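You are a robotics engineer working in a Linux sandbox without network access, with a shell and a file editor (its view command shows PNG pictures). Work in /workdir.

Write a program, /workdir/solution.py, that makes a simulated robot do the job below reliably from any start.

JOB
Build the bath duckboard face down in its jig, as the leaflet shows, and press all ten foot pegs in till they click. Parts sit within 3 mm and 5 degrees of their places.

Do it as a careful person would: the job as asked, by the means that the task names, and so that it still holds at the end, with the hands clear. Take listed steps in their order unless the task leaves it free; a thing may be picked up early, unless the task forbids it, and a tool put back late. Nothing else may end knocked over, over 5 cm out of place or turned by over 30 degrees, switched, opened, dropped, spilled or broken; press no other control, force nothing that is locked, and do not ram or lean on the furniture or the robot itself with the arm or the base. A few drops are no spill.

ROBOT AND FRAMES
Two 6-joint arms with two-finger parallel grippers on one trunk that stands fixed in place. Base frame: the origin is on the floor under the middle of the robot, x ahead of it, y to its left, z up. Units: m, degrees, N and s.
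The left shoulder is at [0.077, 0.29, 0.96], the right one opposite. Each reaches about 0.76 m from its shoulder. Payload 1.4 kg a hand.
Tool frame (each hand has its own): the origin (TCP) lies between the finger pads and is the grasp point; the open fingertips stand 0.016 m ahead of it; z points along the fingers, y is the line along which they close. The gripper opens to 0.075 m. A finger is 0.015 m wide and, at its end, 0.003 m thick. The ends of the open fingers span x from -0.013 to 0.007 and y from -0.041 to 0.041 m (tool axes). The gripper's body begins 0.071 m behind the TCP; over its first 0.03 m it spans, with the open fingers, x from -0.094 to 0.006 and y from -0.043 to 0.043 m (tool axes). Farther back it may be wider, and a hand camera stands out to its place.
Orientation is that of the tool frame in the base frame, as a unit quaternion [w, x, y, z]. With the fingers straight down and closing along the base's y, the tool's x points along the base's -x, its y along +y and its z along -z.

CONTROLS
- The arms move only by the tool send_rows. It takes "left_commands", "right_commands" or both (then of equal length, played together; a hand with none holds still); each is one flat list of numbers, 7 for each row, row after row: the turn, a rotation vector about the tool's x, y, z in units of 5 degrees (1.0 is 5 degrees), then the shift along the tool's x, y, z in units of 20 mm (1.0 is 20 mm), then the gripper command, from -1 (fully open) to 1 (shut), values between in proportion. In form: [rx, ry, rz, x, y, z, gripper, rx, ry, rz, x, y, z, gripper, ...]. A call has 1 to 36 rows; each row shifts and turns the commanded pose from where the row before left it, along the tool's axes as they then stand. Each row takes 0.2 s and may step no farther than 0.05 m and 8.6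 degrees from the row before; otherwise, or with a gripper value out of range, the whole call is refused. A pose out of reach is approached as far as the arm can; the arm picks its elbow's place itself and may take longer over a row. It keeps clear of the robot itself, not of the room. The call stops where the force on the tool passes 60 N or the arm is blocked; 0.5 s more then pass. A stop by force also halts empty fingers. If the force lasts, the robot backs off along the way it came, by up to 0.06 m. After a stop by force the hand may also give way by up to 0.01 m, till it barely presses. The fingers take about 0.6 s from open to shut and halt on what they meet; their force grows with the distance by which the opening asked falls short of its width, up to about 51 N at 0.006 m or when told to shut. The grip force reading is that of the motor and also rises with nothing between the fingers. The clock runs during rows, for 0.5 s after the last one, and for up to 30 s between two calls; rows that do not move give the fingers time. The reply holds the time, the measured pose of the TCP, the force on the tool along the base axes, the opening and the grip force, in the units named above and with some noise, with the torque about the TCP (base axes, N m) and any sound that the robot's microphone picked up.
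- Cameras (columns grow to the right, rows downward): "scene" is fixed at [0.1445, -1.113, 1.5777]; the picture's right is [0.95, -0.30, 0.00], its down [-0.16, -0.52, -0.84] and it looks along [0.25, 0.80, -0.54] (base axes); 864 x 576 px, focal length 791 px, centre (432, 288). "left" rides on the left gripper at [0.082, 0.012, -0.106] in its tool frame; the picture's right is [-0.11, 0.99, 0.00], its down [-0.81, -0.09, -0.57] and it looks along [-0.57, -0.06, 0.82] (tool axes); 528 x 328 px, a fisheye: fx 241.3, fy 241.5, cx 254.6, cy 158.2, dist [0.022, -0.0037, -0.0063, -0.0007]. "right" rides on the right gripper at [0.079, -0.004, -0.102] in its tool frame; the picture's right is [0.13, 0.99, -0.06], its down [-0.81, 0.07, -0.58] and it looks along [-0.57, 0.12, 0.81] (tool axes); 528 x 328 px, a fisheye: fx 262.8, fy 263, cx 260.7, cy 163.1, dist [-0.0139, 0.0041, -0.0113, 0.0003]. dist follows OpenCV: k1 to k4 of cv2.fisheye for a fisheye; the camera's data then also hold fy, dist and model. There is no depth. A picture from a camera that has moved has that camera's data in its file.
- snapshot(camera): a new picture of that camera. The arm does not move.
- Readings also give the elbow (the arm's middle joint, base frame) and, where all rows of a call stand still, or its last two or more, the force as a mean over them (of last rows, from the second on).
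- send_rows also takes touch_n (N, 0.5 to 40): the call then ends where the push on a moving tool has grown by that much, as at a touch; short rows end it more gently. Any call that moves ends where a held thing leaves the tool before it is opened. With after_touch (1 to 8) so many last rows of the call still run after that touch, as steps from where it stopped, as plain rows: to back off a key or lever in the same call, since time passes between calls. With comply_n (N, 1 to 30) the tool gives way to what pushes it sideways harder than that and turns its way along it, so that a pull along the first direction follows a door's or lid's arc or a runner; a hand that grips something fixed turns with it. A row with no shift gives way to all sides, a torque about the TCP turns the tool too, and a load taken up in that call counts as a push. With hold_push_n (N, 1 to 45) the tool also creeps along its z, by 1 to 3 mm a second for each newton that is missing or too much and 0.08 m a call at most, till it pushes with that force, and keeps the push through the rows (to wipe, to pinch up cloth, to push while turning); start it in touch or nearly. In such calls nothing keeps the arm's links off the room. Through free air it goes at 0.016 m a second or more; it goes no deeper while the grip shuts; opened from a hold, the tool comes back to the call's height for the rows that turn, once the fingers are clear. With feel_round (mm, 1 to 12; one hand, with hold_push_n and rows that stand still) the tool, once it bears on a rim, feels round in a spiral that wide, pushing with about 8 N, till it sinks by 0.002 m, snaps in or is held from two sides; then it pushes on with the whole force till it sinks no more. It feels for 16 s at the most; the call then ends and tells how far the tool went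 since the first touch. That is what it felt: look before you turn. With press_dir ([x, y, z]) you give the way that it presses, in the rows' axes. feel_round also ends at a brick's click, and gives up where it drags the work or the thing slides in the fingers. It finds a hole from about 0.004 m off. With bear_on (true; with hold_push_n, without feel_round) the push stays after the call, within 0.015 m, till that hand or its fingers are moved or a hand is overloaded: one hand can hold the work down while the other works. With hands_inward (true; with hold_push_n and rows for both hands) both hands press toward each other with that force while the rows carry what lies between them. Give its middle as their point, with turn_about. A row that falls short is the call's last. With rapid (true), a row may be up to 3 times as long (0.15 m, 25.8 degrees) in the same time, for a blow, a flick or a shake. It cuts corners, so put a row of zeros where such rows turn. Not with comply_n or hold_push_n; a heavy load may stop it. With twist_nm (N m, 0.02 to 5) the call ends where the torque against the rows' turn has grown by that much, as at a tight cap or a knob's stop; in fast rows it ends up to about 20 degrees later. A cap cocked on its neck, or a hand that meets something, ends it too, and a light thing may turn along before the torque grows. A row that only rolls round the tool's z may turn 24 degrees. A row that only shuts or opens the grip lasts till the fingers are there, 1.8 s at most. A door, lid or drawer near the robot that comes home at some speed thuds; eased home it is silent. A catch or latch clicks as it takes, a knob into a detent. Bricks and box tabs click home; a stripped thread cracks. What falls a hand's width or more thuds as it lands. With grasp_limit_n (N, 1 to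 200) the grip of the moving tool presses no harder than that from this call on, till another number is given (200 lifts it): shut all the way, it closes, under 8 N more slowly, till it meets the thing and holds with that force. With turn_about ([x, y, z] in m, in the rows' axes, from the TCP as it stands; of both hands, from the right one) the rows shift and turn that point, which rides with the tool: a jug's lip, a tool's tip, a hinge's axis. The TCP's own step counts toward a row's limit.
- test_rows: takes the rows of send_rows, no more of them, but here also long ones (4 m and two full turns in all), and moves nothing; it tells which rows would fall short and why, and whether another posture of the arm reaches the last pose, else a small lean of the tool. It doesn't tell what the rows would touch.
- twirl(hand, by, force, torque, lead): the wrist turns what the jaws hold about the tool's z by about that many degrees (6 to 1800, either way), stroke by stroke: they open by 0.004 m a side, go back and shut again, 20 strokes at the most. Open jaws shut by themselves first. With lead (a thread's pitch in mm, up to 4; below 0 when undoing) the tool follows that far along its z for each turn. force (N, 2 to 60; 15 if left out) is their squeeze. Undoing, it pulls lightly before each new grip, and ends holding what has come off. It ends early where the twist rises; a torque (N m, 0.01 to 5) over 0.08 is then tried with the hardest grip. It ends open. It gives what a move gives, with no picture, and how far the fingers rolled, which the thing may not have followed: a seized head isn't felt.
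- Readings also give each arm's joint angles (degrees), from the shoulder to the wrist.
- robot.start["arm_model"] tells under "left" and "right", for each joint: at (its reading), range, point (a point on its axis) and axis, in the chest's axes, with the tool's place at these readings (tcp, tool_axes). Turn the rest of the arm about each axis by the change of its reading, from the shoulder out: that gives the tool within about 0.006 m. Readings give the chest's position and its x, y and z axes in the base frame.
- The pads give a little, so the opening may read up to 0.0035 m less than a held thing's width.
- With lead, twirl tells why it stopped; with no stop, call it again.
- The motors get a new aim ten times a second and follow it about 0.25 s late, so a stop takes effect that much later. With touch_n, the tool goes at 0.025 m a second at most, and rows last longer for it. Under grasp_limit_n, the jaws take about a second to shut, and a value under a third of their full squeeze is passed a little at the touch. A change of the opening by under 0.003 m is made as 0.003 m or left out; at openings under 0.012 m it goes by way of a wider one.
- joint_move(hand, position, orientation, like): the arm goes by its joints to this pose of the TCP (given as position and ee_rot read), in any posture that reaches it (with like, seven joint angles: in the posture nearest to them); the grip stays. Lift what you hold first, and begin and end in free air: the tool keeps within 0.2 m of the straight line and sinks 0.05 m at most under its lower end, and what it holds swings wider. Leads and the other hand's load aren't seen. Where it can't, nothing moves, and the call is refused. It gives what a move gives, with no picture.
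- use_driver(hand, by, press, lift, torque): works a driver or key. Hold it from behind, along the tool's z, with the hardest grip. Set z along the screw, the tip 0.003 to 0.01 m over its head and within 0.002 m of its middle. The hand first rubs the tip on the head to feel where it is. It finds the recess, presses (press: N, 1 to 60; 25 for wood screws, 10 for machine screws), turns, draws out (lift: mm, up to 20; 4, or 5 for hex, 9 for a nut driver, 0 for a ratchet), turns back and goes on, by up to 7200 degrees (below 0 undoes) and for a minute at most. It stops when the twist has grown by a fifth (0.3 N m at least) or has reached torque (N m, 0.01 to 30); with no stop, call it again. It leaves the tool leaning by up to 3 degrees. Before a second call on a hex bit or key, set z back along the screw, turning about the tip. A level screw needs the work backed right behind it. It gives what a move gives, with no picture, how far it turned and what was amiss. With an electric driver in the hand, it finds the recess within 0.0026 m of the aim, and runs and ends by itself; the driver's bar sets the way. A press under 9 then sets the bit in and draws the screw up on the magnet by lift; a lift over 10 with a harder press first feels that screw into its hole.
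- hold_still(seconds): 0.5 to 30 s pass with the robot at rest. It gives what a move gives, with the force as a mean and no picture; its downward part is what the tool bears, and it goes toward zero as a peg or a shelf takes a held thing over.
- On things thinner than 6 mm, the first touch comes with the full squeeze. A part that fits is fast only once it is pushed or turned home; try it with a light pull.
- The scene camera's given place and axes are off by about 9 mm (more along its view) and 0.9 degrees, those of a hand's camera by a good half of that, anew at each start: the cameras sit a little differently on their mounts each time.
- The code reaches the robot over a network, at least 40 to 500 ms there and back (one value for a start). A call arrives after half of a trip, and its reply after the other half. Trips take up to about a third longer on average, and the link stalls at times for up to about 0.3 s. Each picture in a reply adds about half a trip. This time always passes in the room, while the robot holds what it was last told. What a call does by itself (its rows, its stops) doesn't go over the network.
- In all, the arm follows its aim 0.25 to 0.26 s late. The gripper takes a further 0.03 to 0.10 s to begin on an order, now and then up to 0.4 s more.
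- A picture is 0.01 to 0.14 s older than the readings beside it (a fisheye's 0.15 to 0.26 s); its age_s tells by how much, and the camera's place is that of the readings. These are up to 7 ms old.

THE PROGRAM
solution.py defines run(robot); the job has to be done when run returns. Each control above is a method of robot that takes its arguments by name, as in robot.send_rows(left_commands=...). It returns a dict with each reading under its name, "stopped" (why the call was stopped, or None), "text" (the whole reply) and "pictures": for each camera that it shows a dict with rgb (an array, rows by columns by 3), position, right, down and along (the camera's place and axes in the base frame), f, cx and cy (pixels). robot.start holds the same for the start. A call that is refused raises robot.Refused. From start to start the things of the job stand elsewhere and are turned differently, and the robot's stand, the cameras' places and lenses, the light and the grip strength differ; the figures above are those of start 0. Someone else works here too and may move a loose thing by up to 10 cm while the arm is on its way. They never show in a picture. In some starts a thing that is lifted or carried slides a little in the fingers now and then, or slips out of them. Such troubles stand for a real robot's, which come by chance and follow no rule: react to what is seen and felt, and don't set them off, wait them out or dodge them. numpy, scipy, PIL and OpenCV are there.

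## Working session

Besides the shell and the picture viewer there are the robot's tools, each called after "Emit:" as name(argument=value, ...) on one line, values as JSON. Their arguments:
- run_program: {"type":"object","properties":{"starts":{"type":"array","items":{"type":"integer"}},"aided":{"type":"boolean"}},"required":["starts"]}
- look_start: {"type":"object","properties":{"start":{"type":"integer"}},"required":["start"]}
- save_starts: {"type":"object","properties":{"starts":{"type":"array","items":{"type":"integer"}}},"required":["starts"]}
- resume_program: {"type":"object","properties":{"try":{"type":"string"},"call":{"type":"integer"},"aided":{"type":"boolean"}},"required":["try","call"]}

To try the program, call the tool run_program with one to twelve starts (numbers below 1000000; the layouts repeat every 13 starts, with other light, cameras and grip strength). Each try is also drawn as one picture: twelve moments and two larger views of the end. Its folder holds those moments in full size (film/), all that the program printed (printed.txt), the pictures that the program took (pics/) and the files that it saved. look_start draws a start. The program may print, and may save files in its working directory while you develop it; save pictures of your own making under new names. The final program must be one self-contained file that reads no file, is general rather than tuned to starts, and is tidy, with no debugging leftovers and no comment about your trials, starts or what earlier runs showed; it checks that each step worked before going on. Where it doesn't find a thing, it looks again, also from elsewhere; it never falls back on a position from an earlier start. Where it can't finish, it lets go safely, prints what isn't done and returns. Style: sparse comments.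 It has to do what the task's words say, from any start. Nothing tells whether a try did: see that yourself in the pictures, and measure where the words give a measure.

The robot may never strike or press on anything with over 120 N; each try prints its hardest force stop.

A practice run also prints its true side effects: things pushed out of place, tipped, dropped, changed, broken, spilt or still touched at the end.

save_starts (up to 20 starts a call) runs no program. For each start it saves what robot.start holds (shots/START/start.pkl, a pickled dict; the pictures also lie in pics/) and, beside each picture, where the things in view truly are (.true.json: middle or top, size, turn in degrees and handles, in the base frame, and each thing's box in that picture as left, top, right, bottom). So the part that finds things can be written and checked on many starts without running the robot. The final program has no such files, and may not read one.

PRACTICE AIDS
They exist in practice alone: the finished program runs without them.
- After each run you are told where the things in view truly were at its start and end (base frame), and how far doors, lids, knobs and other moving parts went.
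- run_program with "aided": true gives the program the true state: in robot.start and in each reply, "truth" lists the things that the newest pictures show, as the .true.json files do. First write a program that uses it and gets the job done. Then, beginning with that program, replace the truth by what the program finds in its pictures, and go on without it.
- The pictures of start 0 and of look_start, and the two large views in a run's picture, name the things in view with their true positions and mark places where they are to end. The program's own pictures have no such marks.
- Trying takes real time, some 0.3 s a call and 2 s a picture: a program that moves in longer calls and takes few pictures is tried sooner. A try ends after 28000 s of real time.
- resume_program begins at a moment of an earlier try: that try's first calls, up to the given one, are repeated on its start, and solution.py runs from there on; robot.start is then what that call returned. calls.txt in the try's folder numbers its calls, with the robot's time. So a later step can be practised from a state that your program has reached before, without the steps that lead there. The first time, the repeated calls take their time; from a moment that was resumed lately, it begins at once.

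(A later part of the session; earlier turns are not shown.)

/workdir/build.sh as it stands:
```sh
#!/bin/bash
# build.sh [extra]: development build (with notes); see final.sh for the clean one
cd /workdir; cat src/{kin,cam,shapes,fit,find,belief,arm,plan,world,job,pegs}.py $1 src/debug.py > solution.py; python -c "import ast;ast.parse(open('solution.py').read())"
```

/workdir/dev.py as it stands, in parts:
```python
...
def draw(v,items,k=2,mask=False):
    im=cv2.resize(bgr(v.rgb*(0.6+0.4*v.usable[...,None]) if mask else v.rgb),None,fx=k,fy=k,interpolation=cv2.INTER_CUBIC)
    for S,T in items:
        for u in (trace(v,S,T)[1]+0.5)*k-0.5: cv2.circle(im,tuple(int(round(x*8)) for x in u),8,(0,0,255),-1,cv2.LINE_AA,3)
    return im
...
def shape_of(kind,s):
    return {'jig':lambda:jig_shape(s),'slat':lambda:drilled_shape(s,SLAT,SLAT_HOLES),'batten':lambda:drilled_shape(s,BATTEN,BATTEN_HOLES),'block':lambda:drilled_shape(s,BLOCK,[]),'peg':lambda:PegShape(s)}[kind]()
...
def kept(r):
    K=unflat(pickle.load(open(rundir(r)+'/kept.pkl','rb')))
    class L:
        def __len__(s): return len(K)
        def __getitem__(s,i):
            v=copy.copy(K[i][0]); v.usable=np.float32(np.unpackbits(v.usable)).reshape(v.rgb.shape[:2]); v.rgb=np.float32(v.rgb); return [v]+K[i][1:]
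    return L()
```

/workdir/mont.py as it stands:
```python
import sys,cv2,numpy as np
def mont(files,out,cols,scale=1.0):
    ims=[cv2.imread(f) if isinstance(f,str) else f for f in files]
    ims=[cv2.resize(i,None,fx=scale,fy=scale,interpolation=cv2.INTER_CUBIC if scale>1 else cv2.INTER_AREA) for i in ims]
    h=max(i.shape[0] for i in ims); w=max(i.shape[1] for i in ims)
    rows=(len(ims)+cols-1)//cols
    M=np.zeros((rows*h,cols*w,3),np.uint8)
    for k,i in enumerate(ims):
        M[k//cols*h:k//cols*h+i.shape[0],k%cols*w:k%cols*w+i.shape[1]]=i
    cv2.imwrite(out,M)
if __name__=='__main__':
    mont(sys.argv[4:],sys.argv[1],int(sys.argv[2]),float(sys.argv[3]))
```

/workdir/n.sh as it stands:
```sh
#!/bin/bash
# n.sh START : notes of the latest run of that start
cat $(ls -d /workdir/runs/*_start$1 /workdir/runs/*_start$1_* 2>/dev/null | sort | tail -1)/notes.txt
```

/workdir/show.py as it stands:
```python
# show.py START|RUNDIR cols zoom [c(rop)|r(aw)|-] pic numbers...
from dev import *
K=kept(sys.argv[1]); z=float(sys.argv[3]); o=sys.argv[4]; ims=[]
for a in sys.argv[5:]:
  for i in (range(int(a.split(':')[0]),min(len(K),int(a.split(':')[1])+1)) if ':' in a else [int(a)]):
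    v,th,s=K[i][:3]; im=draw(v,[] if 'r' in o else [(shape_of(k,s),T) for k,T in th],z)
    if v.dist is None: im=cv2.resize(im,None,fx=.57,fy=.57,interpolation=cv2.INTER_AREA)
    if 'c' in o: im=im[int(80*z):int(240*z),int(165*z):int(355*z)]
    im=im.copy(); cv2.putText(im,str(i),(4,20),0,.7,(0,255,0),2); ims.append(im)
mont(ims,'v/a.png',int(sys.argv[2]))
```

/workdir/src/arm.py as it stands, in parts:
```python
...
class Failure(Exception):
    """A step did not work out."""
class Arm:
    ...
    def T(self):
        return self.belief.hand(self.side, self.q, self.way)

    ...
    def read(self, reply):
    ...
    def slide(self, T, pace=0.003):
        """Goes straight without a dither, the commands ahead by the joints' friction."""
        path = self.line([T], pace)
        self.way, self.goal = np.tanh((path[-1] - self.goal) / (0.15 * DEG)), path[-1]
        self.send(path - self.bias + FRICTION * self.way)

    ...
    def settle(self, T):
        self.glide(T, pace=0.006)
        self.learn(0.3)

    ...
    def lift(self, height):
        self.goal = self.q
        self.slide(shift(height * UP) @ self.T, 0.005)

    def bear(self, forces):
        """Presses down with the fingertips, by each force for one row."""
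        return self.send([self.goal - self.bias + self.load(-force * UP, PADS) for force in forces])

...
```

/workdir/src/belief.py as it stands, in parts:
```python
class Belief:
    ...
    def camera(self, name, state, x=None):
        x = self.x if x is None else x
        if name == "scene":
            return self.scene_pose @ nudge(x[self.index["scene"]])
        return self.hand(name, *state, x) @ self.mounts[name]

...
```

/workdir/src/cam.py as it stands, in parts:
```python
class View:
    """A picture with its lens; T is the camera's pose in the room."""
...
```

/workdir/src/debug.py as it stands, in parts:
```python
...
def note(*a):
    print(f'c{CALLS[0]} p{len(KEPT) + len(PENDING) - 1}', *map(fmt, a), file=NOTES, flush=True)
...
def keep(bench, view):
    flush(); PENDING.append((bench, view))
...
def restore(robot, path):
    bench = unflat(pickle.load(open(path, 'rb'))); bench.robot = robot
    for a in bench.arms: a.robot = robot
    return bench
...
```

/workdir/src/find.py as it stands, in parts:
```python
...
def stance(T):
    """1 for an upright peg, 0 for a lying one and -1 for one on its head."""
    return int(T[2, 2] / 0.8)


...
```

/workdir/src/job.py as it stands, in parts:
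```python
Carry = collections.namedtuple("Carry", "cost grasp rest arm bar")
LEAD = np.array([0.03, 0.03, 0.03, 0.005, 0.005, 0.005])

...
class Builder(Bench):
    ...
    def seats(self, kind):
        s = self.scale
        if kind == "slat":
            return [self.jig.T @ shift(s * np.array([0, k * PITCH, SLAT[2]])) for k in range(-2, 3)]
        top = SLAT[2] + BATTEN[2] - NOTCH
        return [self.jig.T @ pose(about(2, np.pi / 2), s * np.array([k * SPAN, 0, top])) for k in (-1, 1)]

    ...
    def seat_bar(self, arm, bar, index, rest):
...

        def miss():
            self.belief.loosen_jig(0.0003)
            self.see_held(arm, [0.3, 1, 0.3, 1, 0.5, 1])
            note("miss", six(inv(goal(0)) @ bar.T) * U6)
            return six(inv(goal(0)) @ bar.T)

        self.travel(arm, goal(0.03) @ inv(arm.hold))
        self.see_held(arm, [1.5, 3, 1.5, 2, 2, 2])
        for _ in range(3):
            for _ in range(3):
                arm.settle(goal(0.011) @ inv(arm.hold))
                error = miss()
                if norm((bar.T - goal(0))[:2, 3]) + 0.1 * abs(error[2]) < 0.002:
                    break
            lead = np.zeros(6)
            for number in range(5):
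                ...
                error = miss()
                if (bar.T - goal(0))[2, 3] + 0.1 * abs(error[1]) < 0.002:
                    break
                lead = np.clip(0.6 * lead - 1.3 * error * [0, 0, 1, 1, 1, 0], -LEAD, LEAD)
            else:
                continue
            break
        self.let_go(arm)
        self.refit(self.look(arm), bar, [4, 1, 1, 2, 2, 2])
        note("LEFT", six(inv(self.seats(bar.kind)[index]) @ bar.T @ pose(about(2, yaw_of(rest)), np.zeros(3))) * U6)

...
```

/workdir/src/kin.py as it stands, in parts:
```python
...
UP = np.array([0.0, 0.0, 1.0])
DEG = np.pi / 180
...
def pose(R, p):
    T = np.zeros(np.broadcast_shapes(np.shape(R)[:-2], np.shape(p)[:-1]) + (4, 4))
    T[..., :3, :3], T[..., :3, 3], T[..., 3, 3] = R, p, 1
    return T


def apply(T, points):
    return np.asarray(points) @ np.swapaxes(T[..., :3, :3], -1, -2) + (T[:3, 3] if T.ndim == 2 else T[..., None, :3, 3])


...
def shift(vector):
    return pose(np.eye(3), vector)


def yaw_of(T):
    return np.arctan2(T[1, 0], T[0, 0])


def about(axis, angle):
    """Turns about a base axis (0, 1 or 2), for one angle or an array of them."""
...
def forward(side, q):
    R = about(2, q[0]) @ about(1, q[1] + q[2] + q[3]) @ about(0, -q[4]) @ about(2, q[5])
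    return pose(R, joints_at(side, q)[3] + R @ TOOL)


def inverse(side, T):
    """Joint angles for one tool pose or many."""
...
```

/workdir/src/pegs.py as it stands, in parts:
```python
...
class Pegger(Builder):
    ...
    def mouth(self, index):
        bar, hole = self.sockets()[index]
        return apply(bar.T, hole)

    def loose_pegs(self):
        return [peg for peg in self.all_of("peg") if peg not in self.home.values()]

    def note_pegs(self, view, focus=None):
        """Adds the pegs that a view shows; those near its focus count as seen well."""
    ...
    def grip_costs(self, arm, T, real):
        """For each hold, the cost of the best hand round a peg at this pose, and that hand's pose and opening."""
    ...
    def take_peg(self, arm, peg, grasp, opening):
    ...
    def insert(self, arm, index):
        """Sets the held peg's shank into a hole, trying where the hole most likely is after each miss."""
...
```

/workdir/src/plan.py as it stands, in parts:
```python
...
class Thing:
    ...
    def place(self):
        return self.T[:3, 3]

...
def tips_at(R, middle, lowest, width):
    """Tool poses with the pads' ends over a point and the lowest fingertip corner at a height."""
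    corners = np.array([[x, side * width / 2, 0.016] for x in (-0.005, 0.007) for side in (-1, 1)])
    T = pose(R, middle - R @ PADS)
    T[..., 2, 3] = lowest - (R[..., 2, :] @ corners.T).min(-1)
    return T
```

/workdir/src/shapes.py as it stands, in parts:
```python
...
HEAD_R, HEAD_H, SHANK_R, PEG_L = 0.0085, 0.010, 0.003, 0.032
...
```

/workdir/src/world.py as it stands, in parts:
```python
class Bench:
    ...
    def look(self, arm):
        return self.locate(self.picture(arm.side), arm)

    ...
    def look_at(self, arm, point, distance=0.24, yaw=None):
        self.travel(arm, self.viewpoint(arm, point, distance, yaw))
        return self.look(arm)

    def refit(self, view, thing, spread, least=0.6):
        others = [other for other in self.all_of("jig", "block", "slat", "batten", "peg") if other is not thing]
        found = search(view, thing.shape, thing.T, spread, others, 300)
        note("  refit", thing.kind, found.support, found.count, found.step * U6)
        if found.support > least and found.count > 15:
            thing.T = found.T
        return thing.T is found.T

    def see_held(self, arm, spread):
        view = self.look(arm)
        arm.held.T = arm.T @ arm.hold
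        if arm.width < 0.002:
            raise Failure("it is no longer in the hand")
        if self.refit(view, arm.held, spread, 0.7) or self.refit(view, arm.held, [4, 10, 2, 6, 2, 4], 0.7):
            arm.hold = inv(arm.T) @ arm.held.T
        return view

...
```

```bash
cd /workdir && ./n.sh 6 | cut -c1-170
```

```text
c4 p-1   jig right 0.71 37 [-0.25 -0.45 0.10 4.1 -2.5 -3.3] 4.11
c4 p0   refit block 0.71 35 [-0.01 -0.02 0.87 0.40 -1.8 0.01]
c4 p0 found peg L [629.8 -204.0 746.9] [0.84 0.54 0.04] 1.00 60
c4 p0 found peg L [646.9 -152.2 747.4] [0.16 0.99 0.04] 1.00 60
c4 p0 found peg L [602.2 -223.6 746.3] [-0.98 -0.19 -0.03] 0.96 49
c4 p0 found peg U [473.7 -249.6 770.8] [-0.01 -0.01 -1.00] 1.00 36
c4 p0 found peg U [471.8 -206.1 770.7] [-0.02 -0.00 -1.00] 1.00 36
c4 p0 found peg U [429.2 -207.9 770.8] [-0.01 -0.00 -1.00] 1.00 36
c4 p0 found peg U [430.9 -251.4 770.8] [-0.01 -0.00 -1.00] 1.00 36
c4 p0 found peg U [427.6 -164.2 770.9] [-0.00 0.01 -1.00] 1.00 24
c4 p0 found peg U [469.6 -162.4 771.1] [-0.00 0.01 -1.00] 1.00 22
c6 p0   jig right 0.00 0 [0.00 0.00 0.00 0.00 0.00 0.00] 0.00
c6 p1   refit block 0.87 34 [0.01 0.00 -0.70 -1.2 -2.8 -0.17]
c6 p1 found peg L [533.7 -327.4 745.8] [0.87 -0.48 0.05] 0.97 58
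c8 p1   jig right 0.73 33 [0.17 -0.03 0.03 -0.13 1.5 0.35] 0.70
c8 p2   refit block 0.83 30 [0.00 -0.03 -0.03 2.2 1.3 -0.15]
c8 p2 found peg L [630.5 -204.0 749.6] [0.85 0.53 0.04] 0.91 50
c10 p2   jig right 0.78 21 [0.18 0.02 -0.11 0.22 2.1 0.53] 0.94
c10 p3   refit block 0.89 33 [-0.00 -0.01 -0.11 0.13 -0.62 -0.01]
c10 p3 found peg L [648.0 -153.0 749.0] [0.16 0.99 0.00] 1.00 60
c12 p3   jig right 0.00 0 [0.00 0.00 0.00 0.00 0.00 0.00] 0.00
c12 p4   refit block 0.78 28 [0.01 -0.04 0.09 -0.29 0.10 -0.14]
c12 p4 found peg L [603.1 -224.3 749.3] [-0.99 -0.17 0.01] 0.95 52
c14 p4   jig right 0.00 0 [0.00 0.00 0.00 0.00 0.00 0.00] 0.00
c14 p5   refit block 0.94 15 [0.01 -0.00 -0.00 -0.17 -0.75 -0.07]
c14 p5 found peg L [536.0 -327.9 745.5] [0.87 -0.49 -0.00] 0.98 57
c14 p5 routes [5.9 10.2 11.4 10.1 10.1]
c14 p5 HOP U [473.7 -249.6 775.8] right tilt 20.00 lean 0.00 open 32.00 9
c16 p5   jig right 0.70 57 [0.12 -0.54 -0.12 2.9 2.5 -3.9] 5.52
c16 p6   refit peg 1.00 23 [0.30 -1.2 -0.00 -0.39 -1.2 -2.2]
c18 p6 at grasp [0.19 -0.08 -0.04 -0.55 -0.08 -0.69] dz 0.84
c19 p6 closed 13.70
c19 p6 hold [2.5 0.00 14.7] 19.79
c20 p6 put 0.00 tilt 19.79 lean 0.00 q [42.2 51.2 70.6 36.4 2.7 2.6]
c22 p6   jig right 0.67 90 [-0.12 0.20 -0.03 -0.43 -0.60 0.26] 0.70
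c22 p7   refit peg 0.83 24 [0.11 1.6 -0.00 0.78 -0.03 0.91]
c22 p7   refit batten 0.99 97 [-0.02 0.04 0.08 -0.10 0.15 0.15]
c22 p7 hold [1.6 -0.02 14.1] 21.36
c22 p7 put 0.00 tilt 21.36 lean 0.00 q [42.1 49.4 74.3 32.9 2.9 2.7]
c24 p7   jig right 0.74 94 [0.04 0.11 0.06 -0.58 -0.16 0.06] 0.39
c24 p8   refit peg 0.86 25 [0.01 0.53 -0.00 -0.02 -0.03 -0.01]
c24 p8   refit batten 1.00 97 [-0.01 0.01 -0.00 0.02 0.10 0.10]
c24 p8 hold [1.6 -0.05 14.1] 21.89
c25 p8 try [0.00 0.00] [0.00 0.00] [-0.04 0.86 -6.4]
c26 p8 deeper [-0.16 -0.06 -7.6]
c30 p8   jig right 0.67 88 [0.02 0.07 0.08 -0.52 -0.33 0.07] 0.23
c30 p9   refit peg 0.93 37 [-1.2 0.57 -0.00 0.88 1.4 -0.83]
c30 p9 press right tilt 20.00 [0.83 1.3 12.1]
c33 p9 SAID heard: snap
c33 p9 push 14 [-1.3 -0.95 -2.0] [1.5 0.80 12.3]
c35 p9 routes [10.2 11.5 10.1 10.1]
c35 p9 HOP L [531.6 -325.5 745.5] right tilt 20.00 lean 0.00 open 32.00 lay-by
c37 p9   jig right 0.00 0 [0.00 0.00 0.00 0.00 0.00 0.00] 0.00
c37 p10   refit peg 0.85 44 [0.10 -2.3 0.00 -3.7 -1.7 -1.0]
c39 p10 at grasp [0.13 -0.11 0.20 0.13 -0.37 -1.1] dz 1.00
c40 p10 closed 14.00
c40 p10 hold [0.88 0.00 10.7] -71.82
c41 p10 put 0.01 tilt 18.18 lean 0.00 q [58.0 45.2 95.1 21.9 11.5 -25.5]
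c43 p10 laid [-1.4 0.62 -0.46] [288.6 81.0 741.3] [0.00 1.00 0.00]
c50 p10   jig left 0.81 87 [-0.21 -0.09 0.03 0.67 -1.3 -1.0] 1.58
c50 p11   refit block 0.00 0 [0.00 0.00 0.00 0.00 0.00 0.00]
c50 p11 found peg L [286.9 76.7 744.7] [0.06 1.00 -0.00] 0.93 56
c50 p11 routes [10.2 11.5 10.1 6.1]
c50 p11 HOP L [286.6 71.8 744.7] left tilt -35.00 lean 0.00 open 32.00 5
c53 p11   jig left 0.64 55 [-0.11 0.13 0.04 -0.44 -1.4 0.12] 1.91
c53 p12   refit peg 0.95 57 [0.17 -0.07 0.00 -0.80 0.20 -0.52]
c55 p12 at grasp [-0.08 0.36 -0.10 0.84 -0.49 0.33] dz 0.21
c56 p12 closed 13.70
c56 p12 hold [0.42 0.00 10.5] 54.72
c57 p12 put 0.00 tilt 54.72 lean 0.00 q [-23.2 47.5 98.0 -22.1 -3.1 -0.12]
c59 p12   jig left 0.78 7 [-0.10 0.04 -0.05 -0.01 -0.67 -0.32] 0.23
c59 p13   refit peg 0.81 26 [0.18 -0.66 0.00 0.14 0.05 -0.67]
c59 p13   refit batten 0.93 54 [-0.01 -0.01 -0.08 0.62 0.19 -0.25]
c59 p13 hold [0.85 0.06 11.0] 54.06
c59 p13 put 0.00 tilt 54.06 lean 0.00 q [-23.2 47.4 97.5 -20.9 -3.2 -0.23]
c61 p13   jig left 0.89 8 [-0.07 -0.02 0.05 -0.19 -0.49 -0.17] 0.24
c61 p14   refit peg 0.79 27 [0.10 0.05 0.00 0.02 0.08 0.02]
c61 p14   refit batten 0.98 60 [0.02 -0.01 0.00 -0.07 -0.22 -0.02]
c61 p14 hold [0.82 0.15 11.1] 54.11
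c62 p14 try [0.00 0.00] [0.00 0.00] [-0.42 -0.25 -6.9]
c63 p14 deeper [0.15 -0.27 -8.2]
c67 p14   jig left 0.68 38 [-0.04 0.05 -0.11 0.28 -0.38 0.16] 0.33
c67 p15   refit peg 1.00 46 [1.6 2.1 -0.00 1.8 -1.2 1.5]
c67 p15 press left tilt 30.00 [1.8 -1.4 13.9]
c70 p15 SAID heard: snap
c70 p15 push 14 [-0.88 -0.22 -4.0] [2.3 -1.6 14.4]
c72 p15 routes [10.2 11.5 10.1]
c72 p15 HOP L [608.0 -223.4 749.3] right tilt 20.00 lean 0.00 open 32.00 lay-by
c76 p15   jig right 0.53 19 [-0.06 -0.08 -0.08 0.80 0.12 -1.0] 0.43
c76 p16   refit peg 0.89 34 [0.43 -0.11 -0.00 -1.5 0.40 0.61]
c78 p16 at grasp [0.02 -0.08 0.01 -1.0 -0.02 -2.3] dz 2.52
c79 p16 closed 13.70
c79 p16 hold [3.0 0.00 11.9] 110.90
c80 p16 put 0.04 tilt 20.90 lean 0.00 q [40.9 25.3 132.0 6.7 17.5 -41.9]
c83 p16 laid [-2.5 -2.0 -3.4] [287.5 -82.4 738.4] [-0.00 -1.00 0.00]
c88 p16   jig right 0.65 47 [-0.15 -0.06 0.06 -0.15 -1.1 -1.3] 0.48
c88 p17   refit block 0.00 0 [0.00 0.00 0.00 0.00 0.00 0.00]
c88 p17 found peg L [285.9 -83.5 744.4] [0.01 -1.00 -0.05] 0.91 50
c88 p17 routes [10.2 11.5 5.3]
c88 p17 HOP L [285.9 -78.5 744.7] right tilt -35.00 lean 0.00 open 32.00 1
c90 p17   jig right 0.68 28 [0.07 0.07 0.10 -1.0 0.00 0.72] 0.43
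c90 p18   refit peg 0.93 56 [-0.47 -2.1 -0.00 -0.86 0.07 1.3]
c92 p18 at grasp [-0.05 0.03 -0.13 -0.45 0.87 -0.01] dz -0.25
c93 p18 closed 13.70
c93 p18 hold [1.7 0.00 10.7] 53.80
c94 p18 put 0.00 tilt 53.80 lean 0.00 q [49.2 53.0 84.4 -13.6 2.3 5.1]
c96 p18   jig right 0.72 18 [0.11 -0.02 0.05 -0.44 0.73 -0.20] 0.69
c96 p19   refit peg 0.94 31 [-0.03 1.3 0.00 0.42 -0.04 0.24]
c96 p19   refit batten 0.94 92 [0.05 -0.04 0.13 0.41 -0.44 -0.09]
c96 p19 hold [1.3 -0.04 10.8] 55.14
c96 p19 put 0.00 tilt 55.14 lean 0.00 q [49.1 52.7 86.2 -16.5 2.4 5.1]
c98 p19   jig right 0.81 26 [0.00 0.09 0.11 -1.7 -0.30 -0.76] 1.57
c98 p20   refit peg 0.82 28 [-0.02 -0.07 -0.00 0.03 0.00 0.05]
c98 p20   refit batten 0.89 87 [0.03 -0.03 -0.01 -1.0 0.32 -0.21]
c98 p20 hold [1.3 -0.04 10.8] 55.07
c99 p20 try [0.00 0.00] [0.00 0.00] [4.4 0.45 -1.5]
c101 p20 try [0.00 0.00] [2.8 0.31] [-2.1 0.01 -6.4]
c102 p20 deeper [-0.36 -0.74 -7.8]
c109 p20   jig left 0.78 101 [0.01 -0.01 -0.16 1.1 -0.31 -0.10] 0.90
c109 p21   refit peg 0.83 30 [0.40 -0.82 0.00 1.3 -0.16 -0.96]
c109 p21 press left tilt 10.00 [1.3 -0.40 11.9]
c112 p21 push 14 [-3.1 0.86 8.3] [1.9 -0.30 16.1]
c113 p21 push 21 [-3.3 0.91 6.3] [-0.40 -0.10 22.8]
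c114 p21 SAID heard: snap
c114 p21 push 28 [-4.3 1.2 -4.7] [1.7 -1.2 24.5]
c116 p21 routes [10.2 11.5]
c116 p21 HOP L [626.3 -206.6 749.4] right tilt 25.00 lean 0.00 open 32.00 lay-by
c120 p21   jig right 0.59 38 [0.04 -0.06 -0.12 1.6 0.71 -1.5] 1.50
c120 p22   refit peg 0.96 48 [0.16 0.03 -0.00 -1.6 -1.0 -1.2]
c122 p22 at grasp [-0.10 0.34 0.14 0.01 0.15 -2.4] dz 2.19
c123 p22 closed 13.70
c123 p22 hold [2.3 0.00 12.1] -66.86
c124 p22 put 0.02 tilt 23.14 lean 0.00 q [56.9 42.5 100.8 14.7 14.3 -25.7]
c126 p22 laid [-0.60 0.92 -1.9] [289.4 81.2 740.0] [0.00 1.00 -0.00]
c133 p22   jig left 0.74 64 [-0.19 -0.07 0.07 0.51 -0.89 -0.61] 1.13
c133 p23   refit block 0.00 0 [0.00 0.00 0.00 0.00 0.00 0.00]
c133 p23 found peg L [288.3 76.7 745.3] [0.00 1.00 0.01] 0.93 56
c133 p23 routes [8.1 6.1]
c133 p23 HOP L [288.3 71.7 745.3] left tilt -35.00 lean 0.00 open 32.00 4
c136 p23   jig left 0.63 63 [-0.08 0.08 -0.01 0.05 -0.71 0.17] 0.66
c136 p24   refit peg 0.93 56 [-0.58 0.86 -0.00 -0.99 0.14 -0.36]
c138 p24 at grasp [0.01 0.23 0.09 0.63 -0.93 0.52] dz -0.06
c139 p24 closed 13.70
c139 p24 hold [0.86 0.00 10.2] 54.45
c140 p24 put 0.00 tilt 54.45 lean 0.00 q [-12.9 40.0 113.2 -29.4 0.83 -2.7]
c143 p24   jig left 0.79 19 [-0.05 0.05 -0.03 -0.18 -0.56 -0.13] 0.22
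c143 p25   refit peg 0.69 22 [0.35 -0.03 0.00 0.25 0.09 -0.84]
c143 p25   refit peg 0.66 21 [0.32 -4.4 0.01 -8.4 1.0 0.24]
c143 p25   refit batten 0.95 40 [-0.01 0.01 0.11 0.12 0.31 0.00]
c143 p25 hold [0.86 0.00 10.2] 54.45
c143 p25 put 0.00 tilt 54.45 lean 0.00 q [-12.8 40.0 113.2 -29.4 0.79 -2.7]
c145 p25   jig left 0.85 22 [-0.11 0.07 -0.13 0.23 -0.96 -0.34] 0.55
c145 p26   refit peg 0.56 18 [0.16 -0.13 0.00 -0.01 0.11 -0.51]
c145 p26   refit peg 0.82 27 [0.35 4.4 0.01 5.4 2.4 -1.3]
c145 p26   refit batten 0.97 58 [0.00 0.06 0.03 -0.21 -0.40 -0.03]
c145 p26 hold [-1.0 2.5 15.1] 58.81
c146 p26 try [0.00 0.00] [0.00 0.00] [0.87 2.1 -7.0]
c147 p26 deeper [1.6 1.4 -8.6]
c151 p26   jig left 0.60 30 [-0.08 0.11 -0.04 -0.50 -0.52 -0.28] 0.30
c151 p27   refit peg 0.93 43 [0.08 2.6 -0.00 1.6 -0.27 1.2]
c151 p27 press left tilt 30.00 [1.6 -0.27 13.2]
c154 p27 push 14 [4.2 0.08 8.8] [0.30 -1.8 16.7]
c155 p27 push 21 [1.2 -0.43 4.4] [-1.8 -0.30 22.3]
c156 p27 push 28 [-2.3 1.0 -4.0] [-1.6 -0.10 28.3]
c157 p27 push 35 [-2.8 1.4 -6.2] [-0.50 -0.30 35.0]
c158 p27 SAID stops so far: 1
c158 p27 SAID stopped in row 4 (left hand): the arm was blocked (hand on something outside); the commanded pose is now the measured one
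c158 p27 STOP stopped in row 4 (left hand): the arm was blocked (hand on something outside); the commanded pose is now the measured one
c158 p27 FAILED stopped in row 4 (left hand): the arm was blocked (hand on something outside); the commanded pose is now the measured one 0.00
c158 p27 Traceback (most recent call last):
  File "solution.py", line 1677, in run
    try: inner(Spy(robot))
         ~~~~~^^^^^^^^^^^^
  File "solution.py", line 1619, in run
    job.press_all()
    ~~~~~~~~~~~~~^^
  File "solution.py", line 1601, in press_all
    self.press(peg, goal)
    ~~~~~~~~~~^^^^^^^^^^^
  File "solution.py", line 1578, in press
    clicked = "snap" in arm.bear(force * np.array([0.7, 0.9, 1, 1]))
                        ~~~~~~~~^^^^^^^^^^^^^^^^^^^^^^^^^^^^^^^^^^^^
  File "solution.py", line 797, in bear
    return self.send([self.goal - self.bias + self.load(-force * UP, PADS) for force in forces])
           ~~~~~~~~~^^^^^^^^^^^^^^^^^^^^^^^^^^^^^^^^^^^^^^^^^^^^^^^^^^^^^^^^^^^^^^^^^^^^^^^^^^^^
  File "solution.py", line 748, in send
    raise Failure(self.reply["stopped"])
<run_path>.Failure: stopped in row 4 (left hand): the arm was blocked (hand on something outside); the commanded pose is now the measured one

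c158 p27 real 708.96 cpu 68.24
```

```bash
cd /workdir && ls runs/020_start6 runs/020_start6/film | head -30; python show.py 6 4 2 c 8 9 14 20 21 25 26 27
```

```text
runs/020_start6:
calls.txt
film
film.png
kept.pkl
notes.txt
pics
printed.txt
solution.py

runs/020_start6/film:
00_391s.png
01_413s.png
02_461s.png
03_486s.png
04_512s.png
05_571s.png
06_602s.png
07_673s.png
08_712s.png
09_752s.png
10_835s.png
11_860s.png
```

View /workdir/v/a.png

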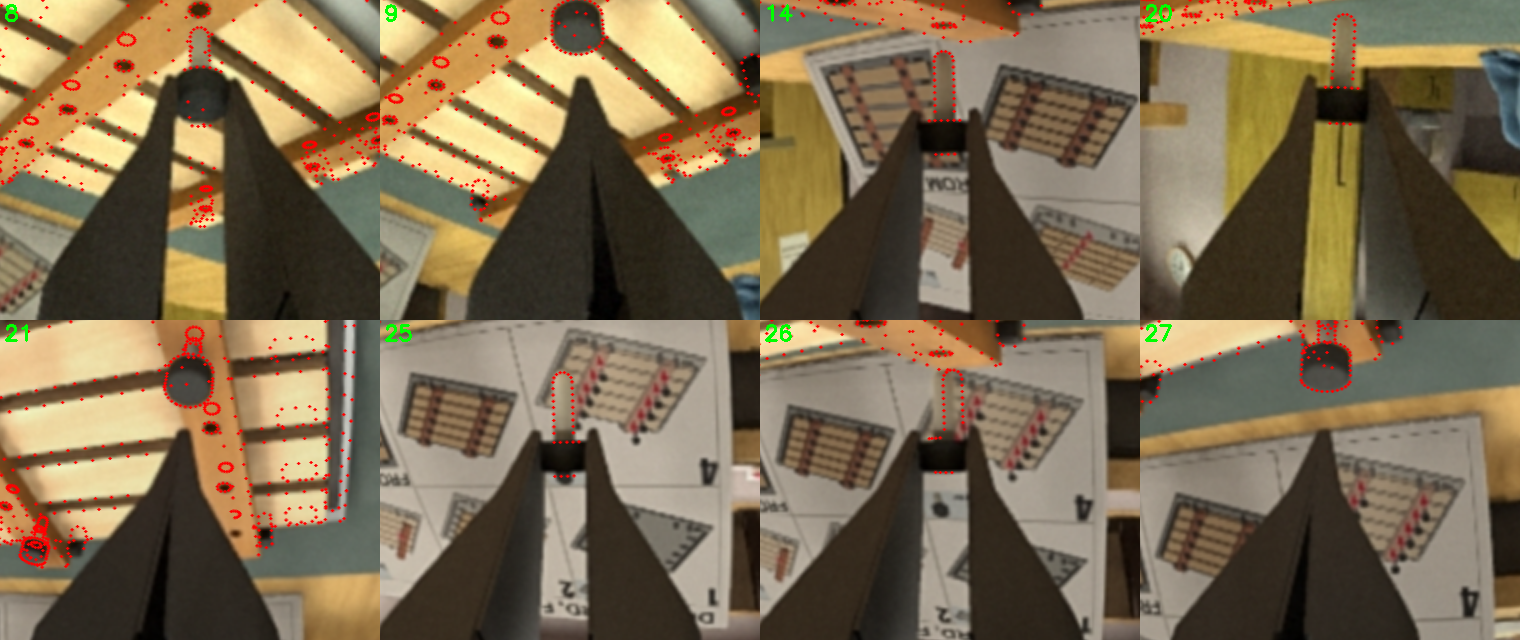

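View /workdir/runs/020_start6/film.png

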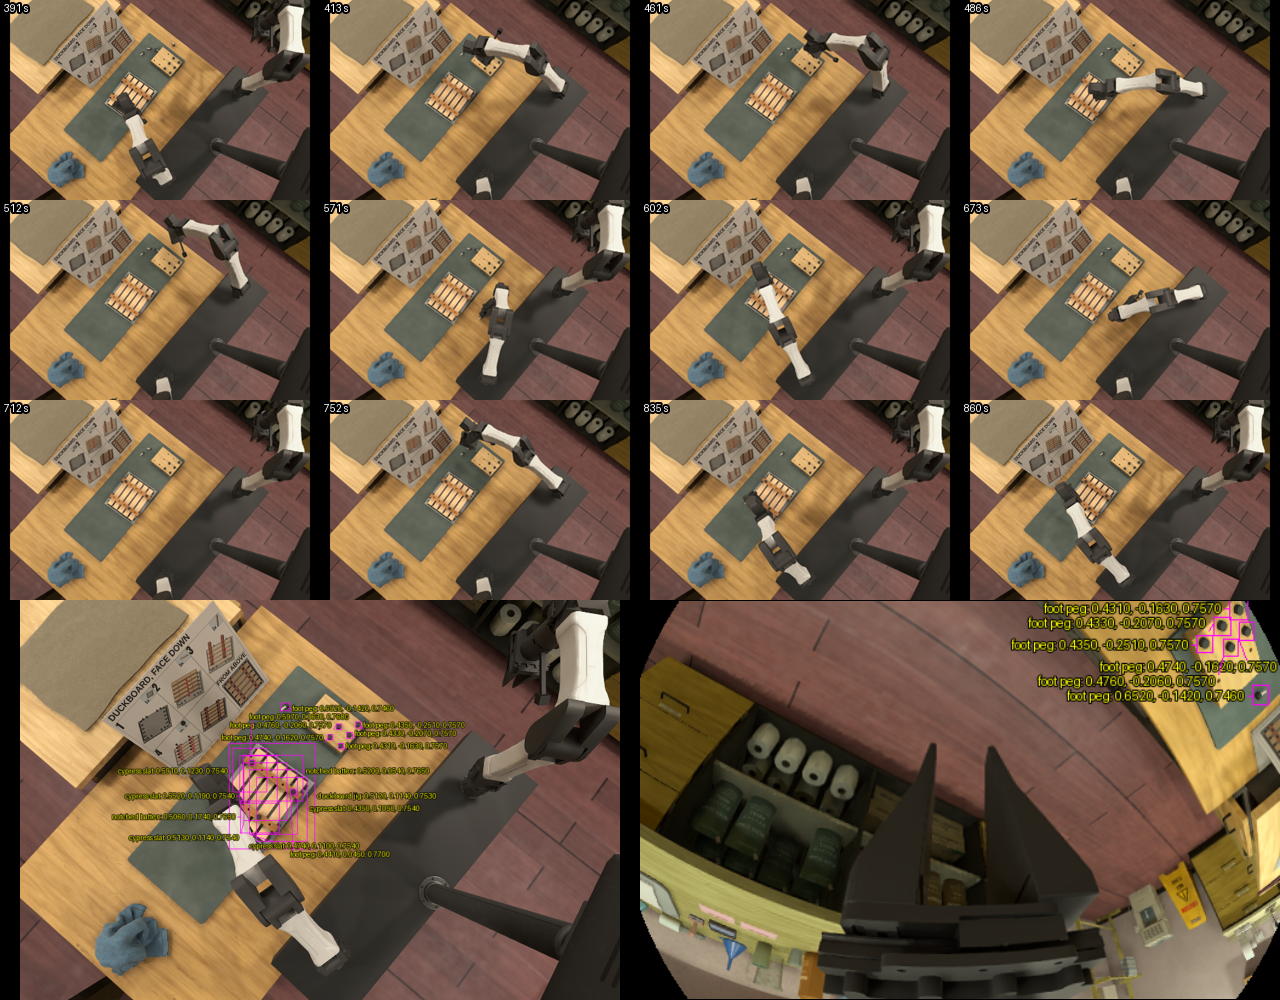

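```bash
cd /workdir
cat > src/x12.py <<'E'
def run(robot):
    job = restore(robot, '/workdir/runs/014_start6/batten.pkl')
    job.__class__ = Pegger
    job.home, job.sweep, job.setbacks = {}, None, 0
    arm = job.arms[1]
    job.note_pegs(job.look_at(arm, apply(job.block.T, [-0.03, 0, 0]), 0.26))
    for n, index in enumerate([5, 4, 9, 0, 1]):
        peg = max([p for p in job.loose_pegs() if stance(p.T)], key=lambda p: -p.place[0])
        t1, b1 = job.grip_costs(arm, peg.T, True); t2, _ = job.grip_costs(arm, shift(job.mouth(index) + .01 * UP), False)
        job.take_peg(arm, peg, *b1[(t1 + t2).argmin()])
        job.insert(arm, index)
        top = job.mouth(index) + HEAD_H * job.scale * UP
        P = tips_at(arm.T[:3, :3], top, top[2], 0)
        def state(tag):
            r = robot.snapshot(camera='right'); v = View(r['pictures']['right']); v.T = job.belief.camera('right', (arm.q, arm.way)); keep(job, v)
            th = r['truth']; th = th['things'] if isinstance(th, dict) and 'things' in th else th
            if isinstance(th, dict): th = [t for x in th.values() for t in (x['things'] if isinstance(x, dict) else x)]
            t = min([t for t in th if 'peg' in t['name']] or [{'centre': [0, 0, 0], 'tilt': 0, 'foot_top_z': 0}], key=lambda t: norm(t['centre'] - top))
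            note(tag, (arm.T - P)[:3, 3] * 1000, arm.reply['right_force'], str(t['centre']), str(t['foot_top_z']), t['tilt'], 'gap', norm((arm.aim - forward('right', arm.q))[:3, 3]) * 1000, (inverse('right', arm.aim) - arm.q) / DEG)
        arm.opening = 0
        arm.settle(shift(.022 * UP) @ P); state('over')
        arm.slide(P); state('touch')
        try:
            heard = 0
            for force in np.arange(8, 57, 4):
                heard += bool(heard) or 'snap' in arm.bear([force - 2, force]); state(force)
                if heard > (2 if n else 20): break
            arm.bear(force * np.array([0.6, 0.3, 0.1, 0]))
        except Failure: state('stopped')
        arm.lift(0.02); state('lifted')
        job.home[index], peg.T = peg, shift(top)
E
python - <<'E'
s=open('/workdir/src/world.py').read()
s=s.replace('''    def see_held(self, arm, spread):''','''    def see_held(self, arm, *spreads):''')
s=s.replace('''        if self.refit(view, arm.held, spread, 0.7) or self.refit(view, arm.held, [4, 10, 2, 6, 2, 4], 0.7):''','''        if any(self.refit(view, arm.held, spread, 0.65) for spread in spreads):''')
open('/workdir/src/world.py','w').write(s)
s=open('/workdir/src/job.py').read()
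s=s.replace("self.see_held(arm, [0.3, 1, 0.3, 1, 0.5, 1])","self.see_held(arm, [0.3, 1, 0.3, 1, 0.5, 1], SLIPPED)").replace("self.see_held(arm, [1.5, 3, 1.5, 2, 2, 2])","self.see_held(arm, [1.5, 3, 1.5, 2, 2, 2], SLIPPED)")
s=s.replace("LEAD = np","SLIPPED = [4, 10, 2, 6, 1, 4]\nLEAD = np",1)
s=s.replace('''        self.refit(self.look(arm), bar, [4, 1, 1, 2, 2, 2])
''','''        view, left = self.look(arm), bar.T
        bar.T = self.seats(bar.kind)[index] @ pose(about(2, yaw_of(rest)), np.zeros(3))
        if not self.refit(view, bar, [1.5, 1, 1, 2, 2, 2]):
            bar.T = left
            raise Failure("it does not lie in its seat")
''')
open('/workdir/src/job.py','w').write(s)
E
./build.sh src/x12.py
```

```text
(no output)
```

Emit:
resume_program(try="014_start6", call=150, aided=true)

```text
start 6: the program ran to its end; ended at 508 s after 59 calls; force stops 0; side effects: the hand isn't clear of db foot1; picture: runs/021_start6/film.png
truly, at the start (base frame, m): duckboard jig middle [0.512, 0.114, 0.753], turned -84.0 degrees; cypress slat middle [0.495, 0.279, 0.745], turned -180.0 degrees; cypress slat middle [0.517, 0.338, 0.745], turned 178.0 degrees; cypress slat middle [0.489, 0.402, 0.745], turned -180.0 degrees; cypress slat middle [0.498, 0.449, 0.745], turned 180.0 degrees; cypress slat middle [0.491, 0.502, 0.745], turned -178.0 degrees; notched batten middle [0.518, -0.056, 0.747], turned 92.0 degrees; notched batten middle [0.529, -0.097, 0.747], turned -85.0 degrees; foot peg middle [0.431, -0.163, 0.757], turned 97.0 degrees; foot peg middle [0.433, -0.207, 0.757], turned -81.0 degrees; foot peg middle [0.435, -0.251, 0.757], turned -88.0 degrees; foot peg middle [0.474, -0.162, 0.757], turned -51.0 degrees; foot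 peg middle [0.476, -0.205, 0.757], turned 176.0 degrees; foot peg middle [0.478, -0.249, 0.757], turned -88.0 degrees; foot peg middle [0.652, -0.142, 0.746], turned 171.0 degrees; foot peg middle [0.548, -0.33, 0.739], turned -29.0 degrees
truly, at the end (base frame, m): duckboard jig middle [0.512, 0.114, 0.753], turned -84.0 degrees; cypress slat middle [0.59, 0.122, 0.754], turned -84.0 degrees; cypress slat middle [0.512, 0.114, 0.754], turned 96.0 degrees; cypress slat middle [0.551, 0.119, 0.754], turned 96.0 degrees; cypress slat middle [0.434, 0.105, 0.754], turned 96.0 degrees; cypress slat middle [0.473, 0.11, 0.754], turned 96.0 degrees; notched batten middle [0.518, 0.054, 0.765], turned 96.0 degrees; notched batten middle [0.505, 0.175, 0.765], turned -84.0 degrees; foot peg middle [0.597, 0.062, 0.774], turned 113.0 degrees; foot peg middle [0.433, -0.207, 0.757], turned -81.0 degrees; foot peg middle [0.435, -0.251, 0.757], turned -88.0 degrees; foot peg middle [0.474, -0.162, 0.757], turned -51.0 degrees; foot peg middle [0.476, -0.206, 0.757], turned 176.0 degrees; foot peg middle [0.478, -0.249, 0.757], turned -88.0 degrees; foot peg middle [0.652, -0.142, 0.746], turned 171.0 degrees; foot peg middle [0.548, -0.33, 0.739], turned -29.0 degrees
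Traceback (most recent call last):
  File "solution.py", line 1701, in run
    try: inner(Spy(robot))
         ~~~~~^^^^^^^^^^^^
  File "solution.py", line 1622, in run
    job.take_peg(arm, peg, *b1[(t1 + t2).argmin()])
    ~~~~~~~~~~~~^^^^^^^^^^^^^^^^^^^^^^^^^^^^^^^^^^^
  File "solution.py", line 1483, in take_peg
    raise Failure("the fingers did not close on the peg")
<run_path>.Failure: the fingers did not close on the peg
```

```bash
cd /workdir && ./n.sh 6 | grep -v "refit\|jig\|found\|hold\|closed\|at grasp" | cut -d' ' -f2- | cut -c1-150
```

```text
p1 put 0.00 tilt 46.68 lean 0.00 q [33.7 61.5 62.0 7.9 2.6 4.7]
p2 put 0.00 tilt 44.95 lean 0.00 q [33.7 62.7 58.2 12.3 2.5 4.6]
p3 try [0.00 0.00] [0.00 0.00] [3.6 -1.1 -0.41]
p3 try [0.00 0.00] [2.5 -0.76] [0.89 2.0 -0.08]
p3 try [0.00 0.00] [3.1 0.63] [-0.03 -0.31 -0.10]
p3 try [-2.0 0.00] [3.1 0.41] [-0.91 0.01 0.18]
p4 try [2.0 0.00] [3.9 0.42] [1.1 -0.59 -0.75]
p4 try [-3.0 0.00] [3.2 0.00] [-2.6 0.05 -0.58]
p4 try [2.5 0.50] [3.5 0.04] [3.4 0.47 -0.35]
p4 try [-4.5 0.00] [4.1 0.01] [-6.5 0.34 -4.6]
p4 deeper [-6.0 0.15 -6.2]
p5 over [1.1 1.4 25.1] [3.4 1.6 0.50] [0.597, 0.063, 0.783] [0.768, 0.798] 2 gap 2.37 [0.06 -0.98 1.9 -1.2 -0.04 0.09]
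p6 touch [5.5 4.6 12.9] [0.70 0.30 2.9] [0.598, 0.064, 0.783] [0.766, 0.799] 9 gap 25.71 [0.08 0.75 2.4 -0.47 -0.14 0.17]
p7 8 [5.4 4.1 7.5] [-6.5 -4.3 8.3] [0.599, 0.064, 0.78] [0.764, 0.797] 10 gap 79.70 [0.07 3.0 3.8 4.4 -0.23 -0.09]
p8 12 [6.2 6.2 4.0] [-5.2 -3.3 10.7] [0.599, 0.065, 0.78] [0.763, 0.797] 11 gap 113.08 [-0.05 4.4 4.5 7.7 -0.33 -0.12]
p9 16 [6.8 5.2 -4.4] [4.7 3.3 14.1] [0.598, 0.063, 0.774] [0.758, 0.79] 8 gap 141.76 [0.02 5.5 5.2 10.9 -0.32 0.04]
p10 20 [5.9 4.5 -8.1] [2.9 1.4 17.0] [0.598, 0.063, 0.774] [0.758, 0.791] 9 gap 172.30 [0.03 7.1 6.0 13.1 -0.41 -0.12]
p11 24 [5.7 5.4 -11.8] [0.40 2.3 20.5] [0.598, 0.064, 0.774] [0.757, 0.791] 9 gap 202.89 [-0.04 8.7 6.3 16.3 -0.56 -0.17]
p12 28 [4.5 5.6 -16.1] [-4.7 -1.8 22.7] [0.598, 0.064, 0.774] [0.757, 0.79] 10 gap 232.56 [-0.11 10.1 7.4 18.5 -0.65 -0.21]
p12 SAID stops so far: 1
p12 SAID stopped in row 2 (right hand): the arm was blocked (hand on something outside); the commanded pose is now the measured one
p12 STOP stopped in row 2 (right hand): the arm was blocked (hand on something outside); the commanded pose is now the measured one
p13 stopped [14.4 11.8 -1.5] [-10.2 -7.7 5.3] [0.597, 0.063, 0.774] [0.757, 0.79] 9 gap 0.00 [0.00 -0.00 0.00 -0.00 0.00 0.00]
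p13 SAID stops so far: 1
p14 lifted [8.3 8.1 3.3] [5.8 3.7 -3.8] [0.597, 0.063, 0.774] [0.758, 0.79] 5 gap 33.49 [0.02 -3.4 2.3 -3.6 -0.03 0.11]
p14 SAID stops so far: 1
p14 SAID stops so far: 1
p15 SAID stops so far: 1
p15 SAID stops so far: 1
p15 SAID stops so far: 1
p15 Traceback (most recent call last):
 File "solution.py", line 1701, in run
   try: inner(Spy(robot))
        ~~~~~^^^^^^^^^^^^
 File "solution.py", line 1622, in run
   job.take_peg(arm, peg, *b1[(t1 + t2).argmin()])
   ~~~~~~~~~~~~^^^^^^^^^^^^^^^^^^^^^^^^^^^^^^^^^^^
 File "solution.py", line 1483, in take_peg
   raise Failure("the fingers did not close on the peg")
the fingers did not close on the peg

p15 real 267.42 cpu 3.43
```

```bash
cd /workdir && python - <<'E'
from dev import *
K=kept(6); ims=[]
for i in range(1,15):
    v,th,s=K[i][:3]; z=4
    im=draw(v,[(shape_of(k,s),T) for k,T in th if i<5],z)[int(85*z):int(175*z),int(225*z):int(305*z)].copy()
    cv2.putText(im,str(i),(4,20),0,.7,(0,255,0),2); ims.append(cv2.convertScaleAbs(im,alpha=1.3))
mont(ims,'v/a.png',5)
E
```

```text
(no output)
```

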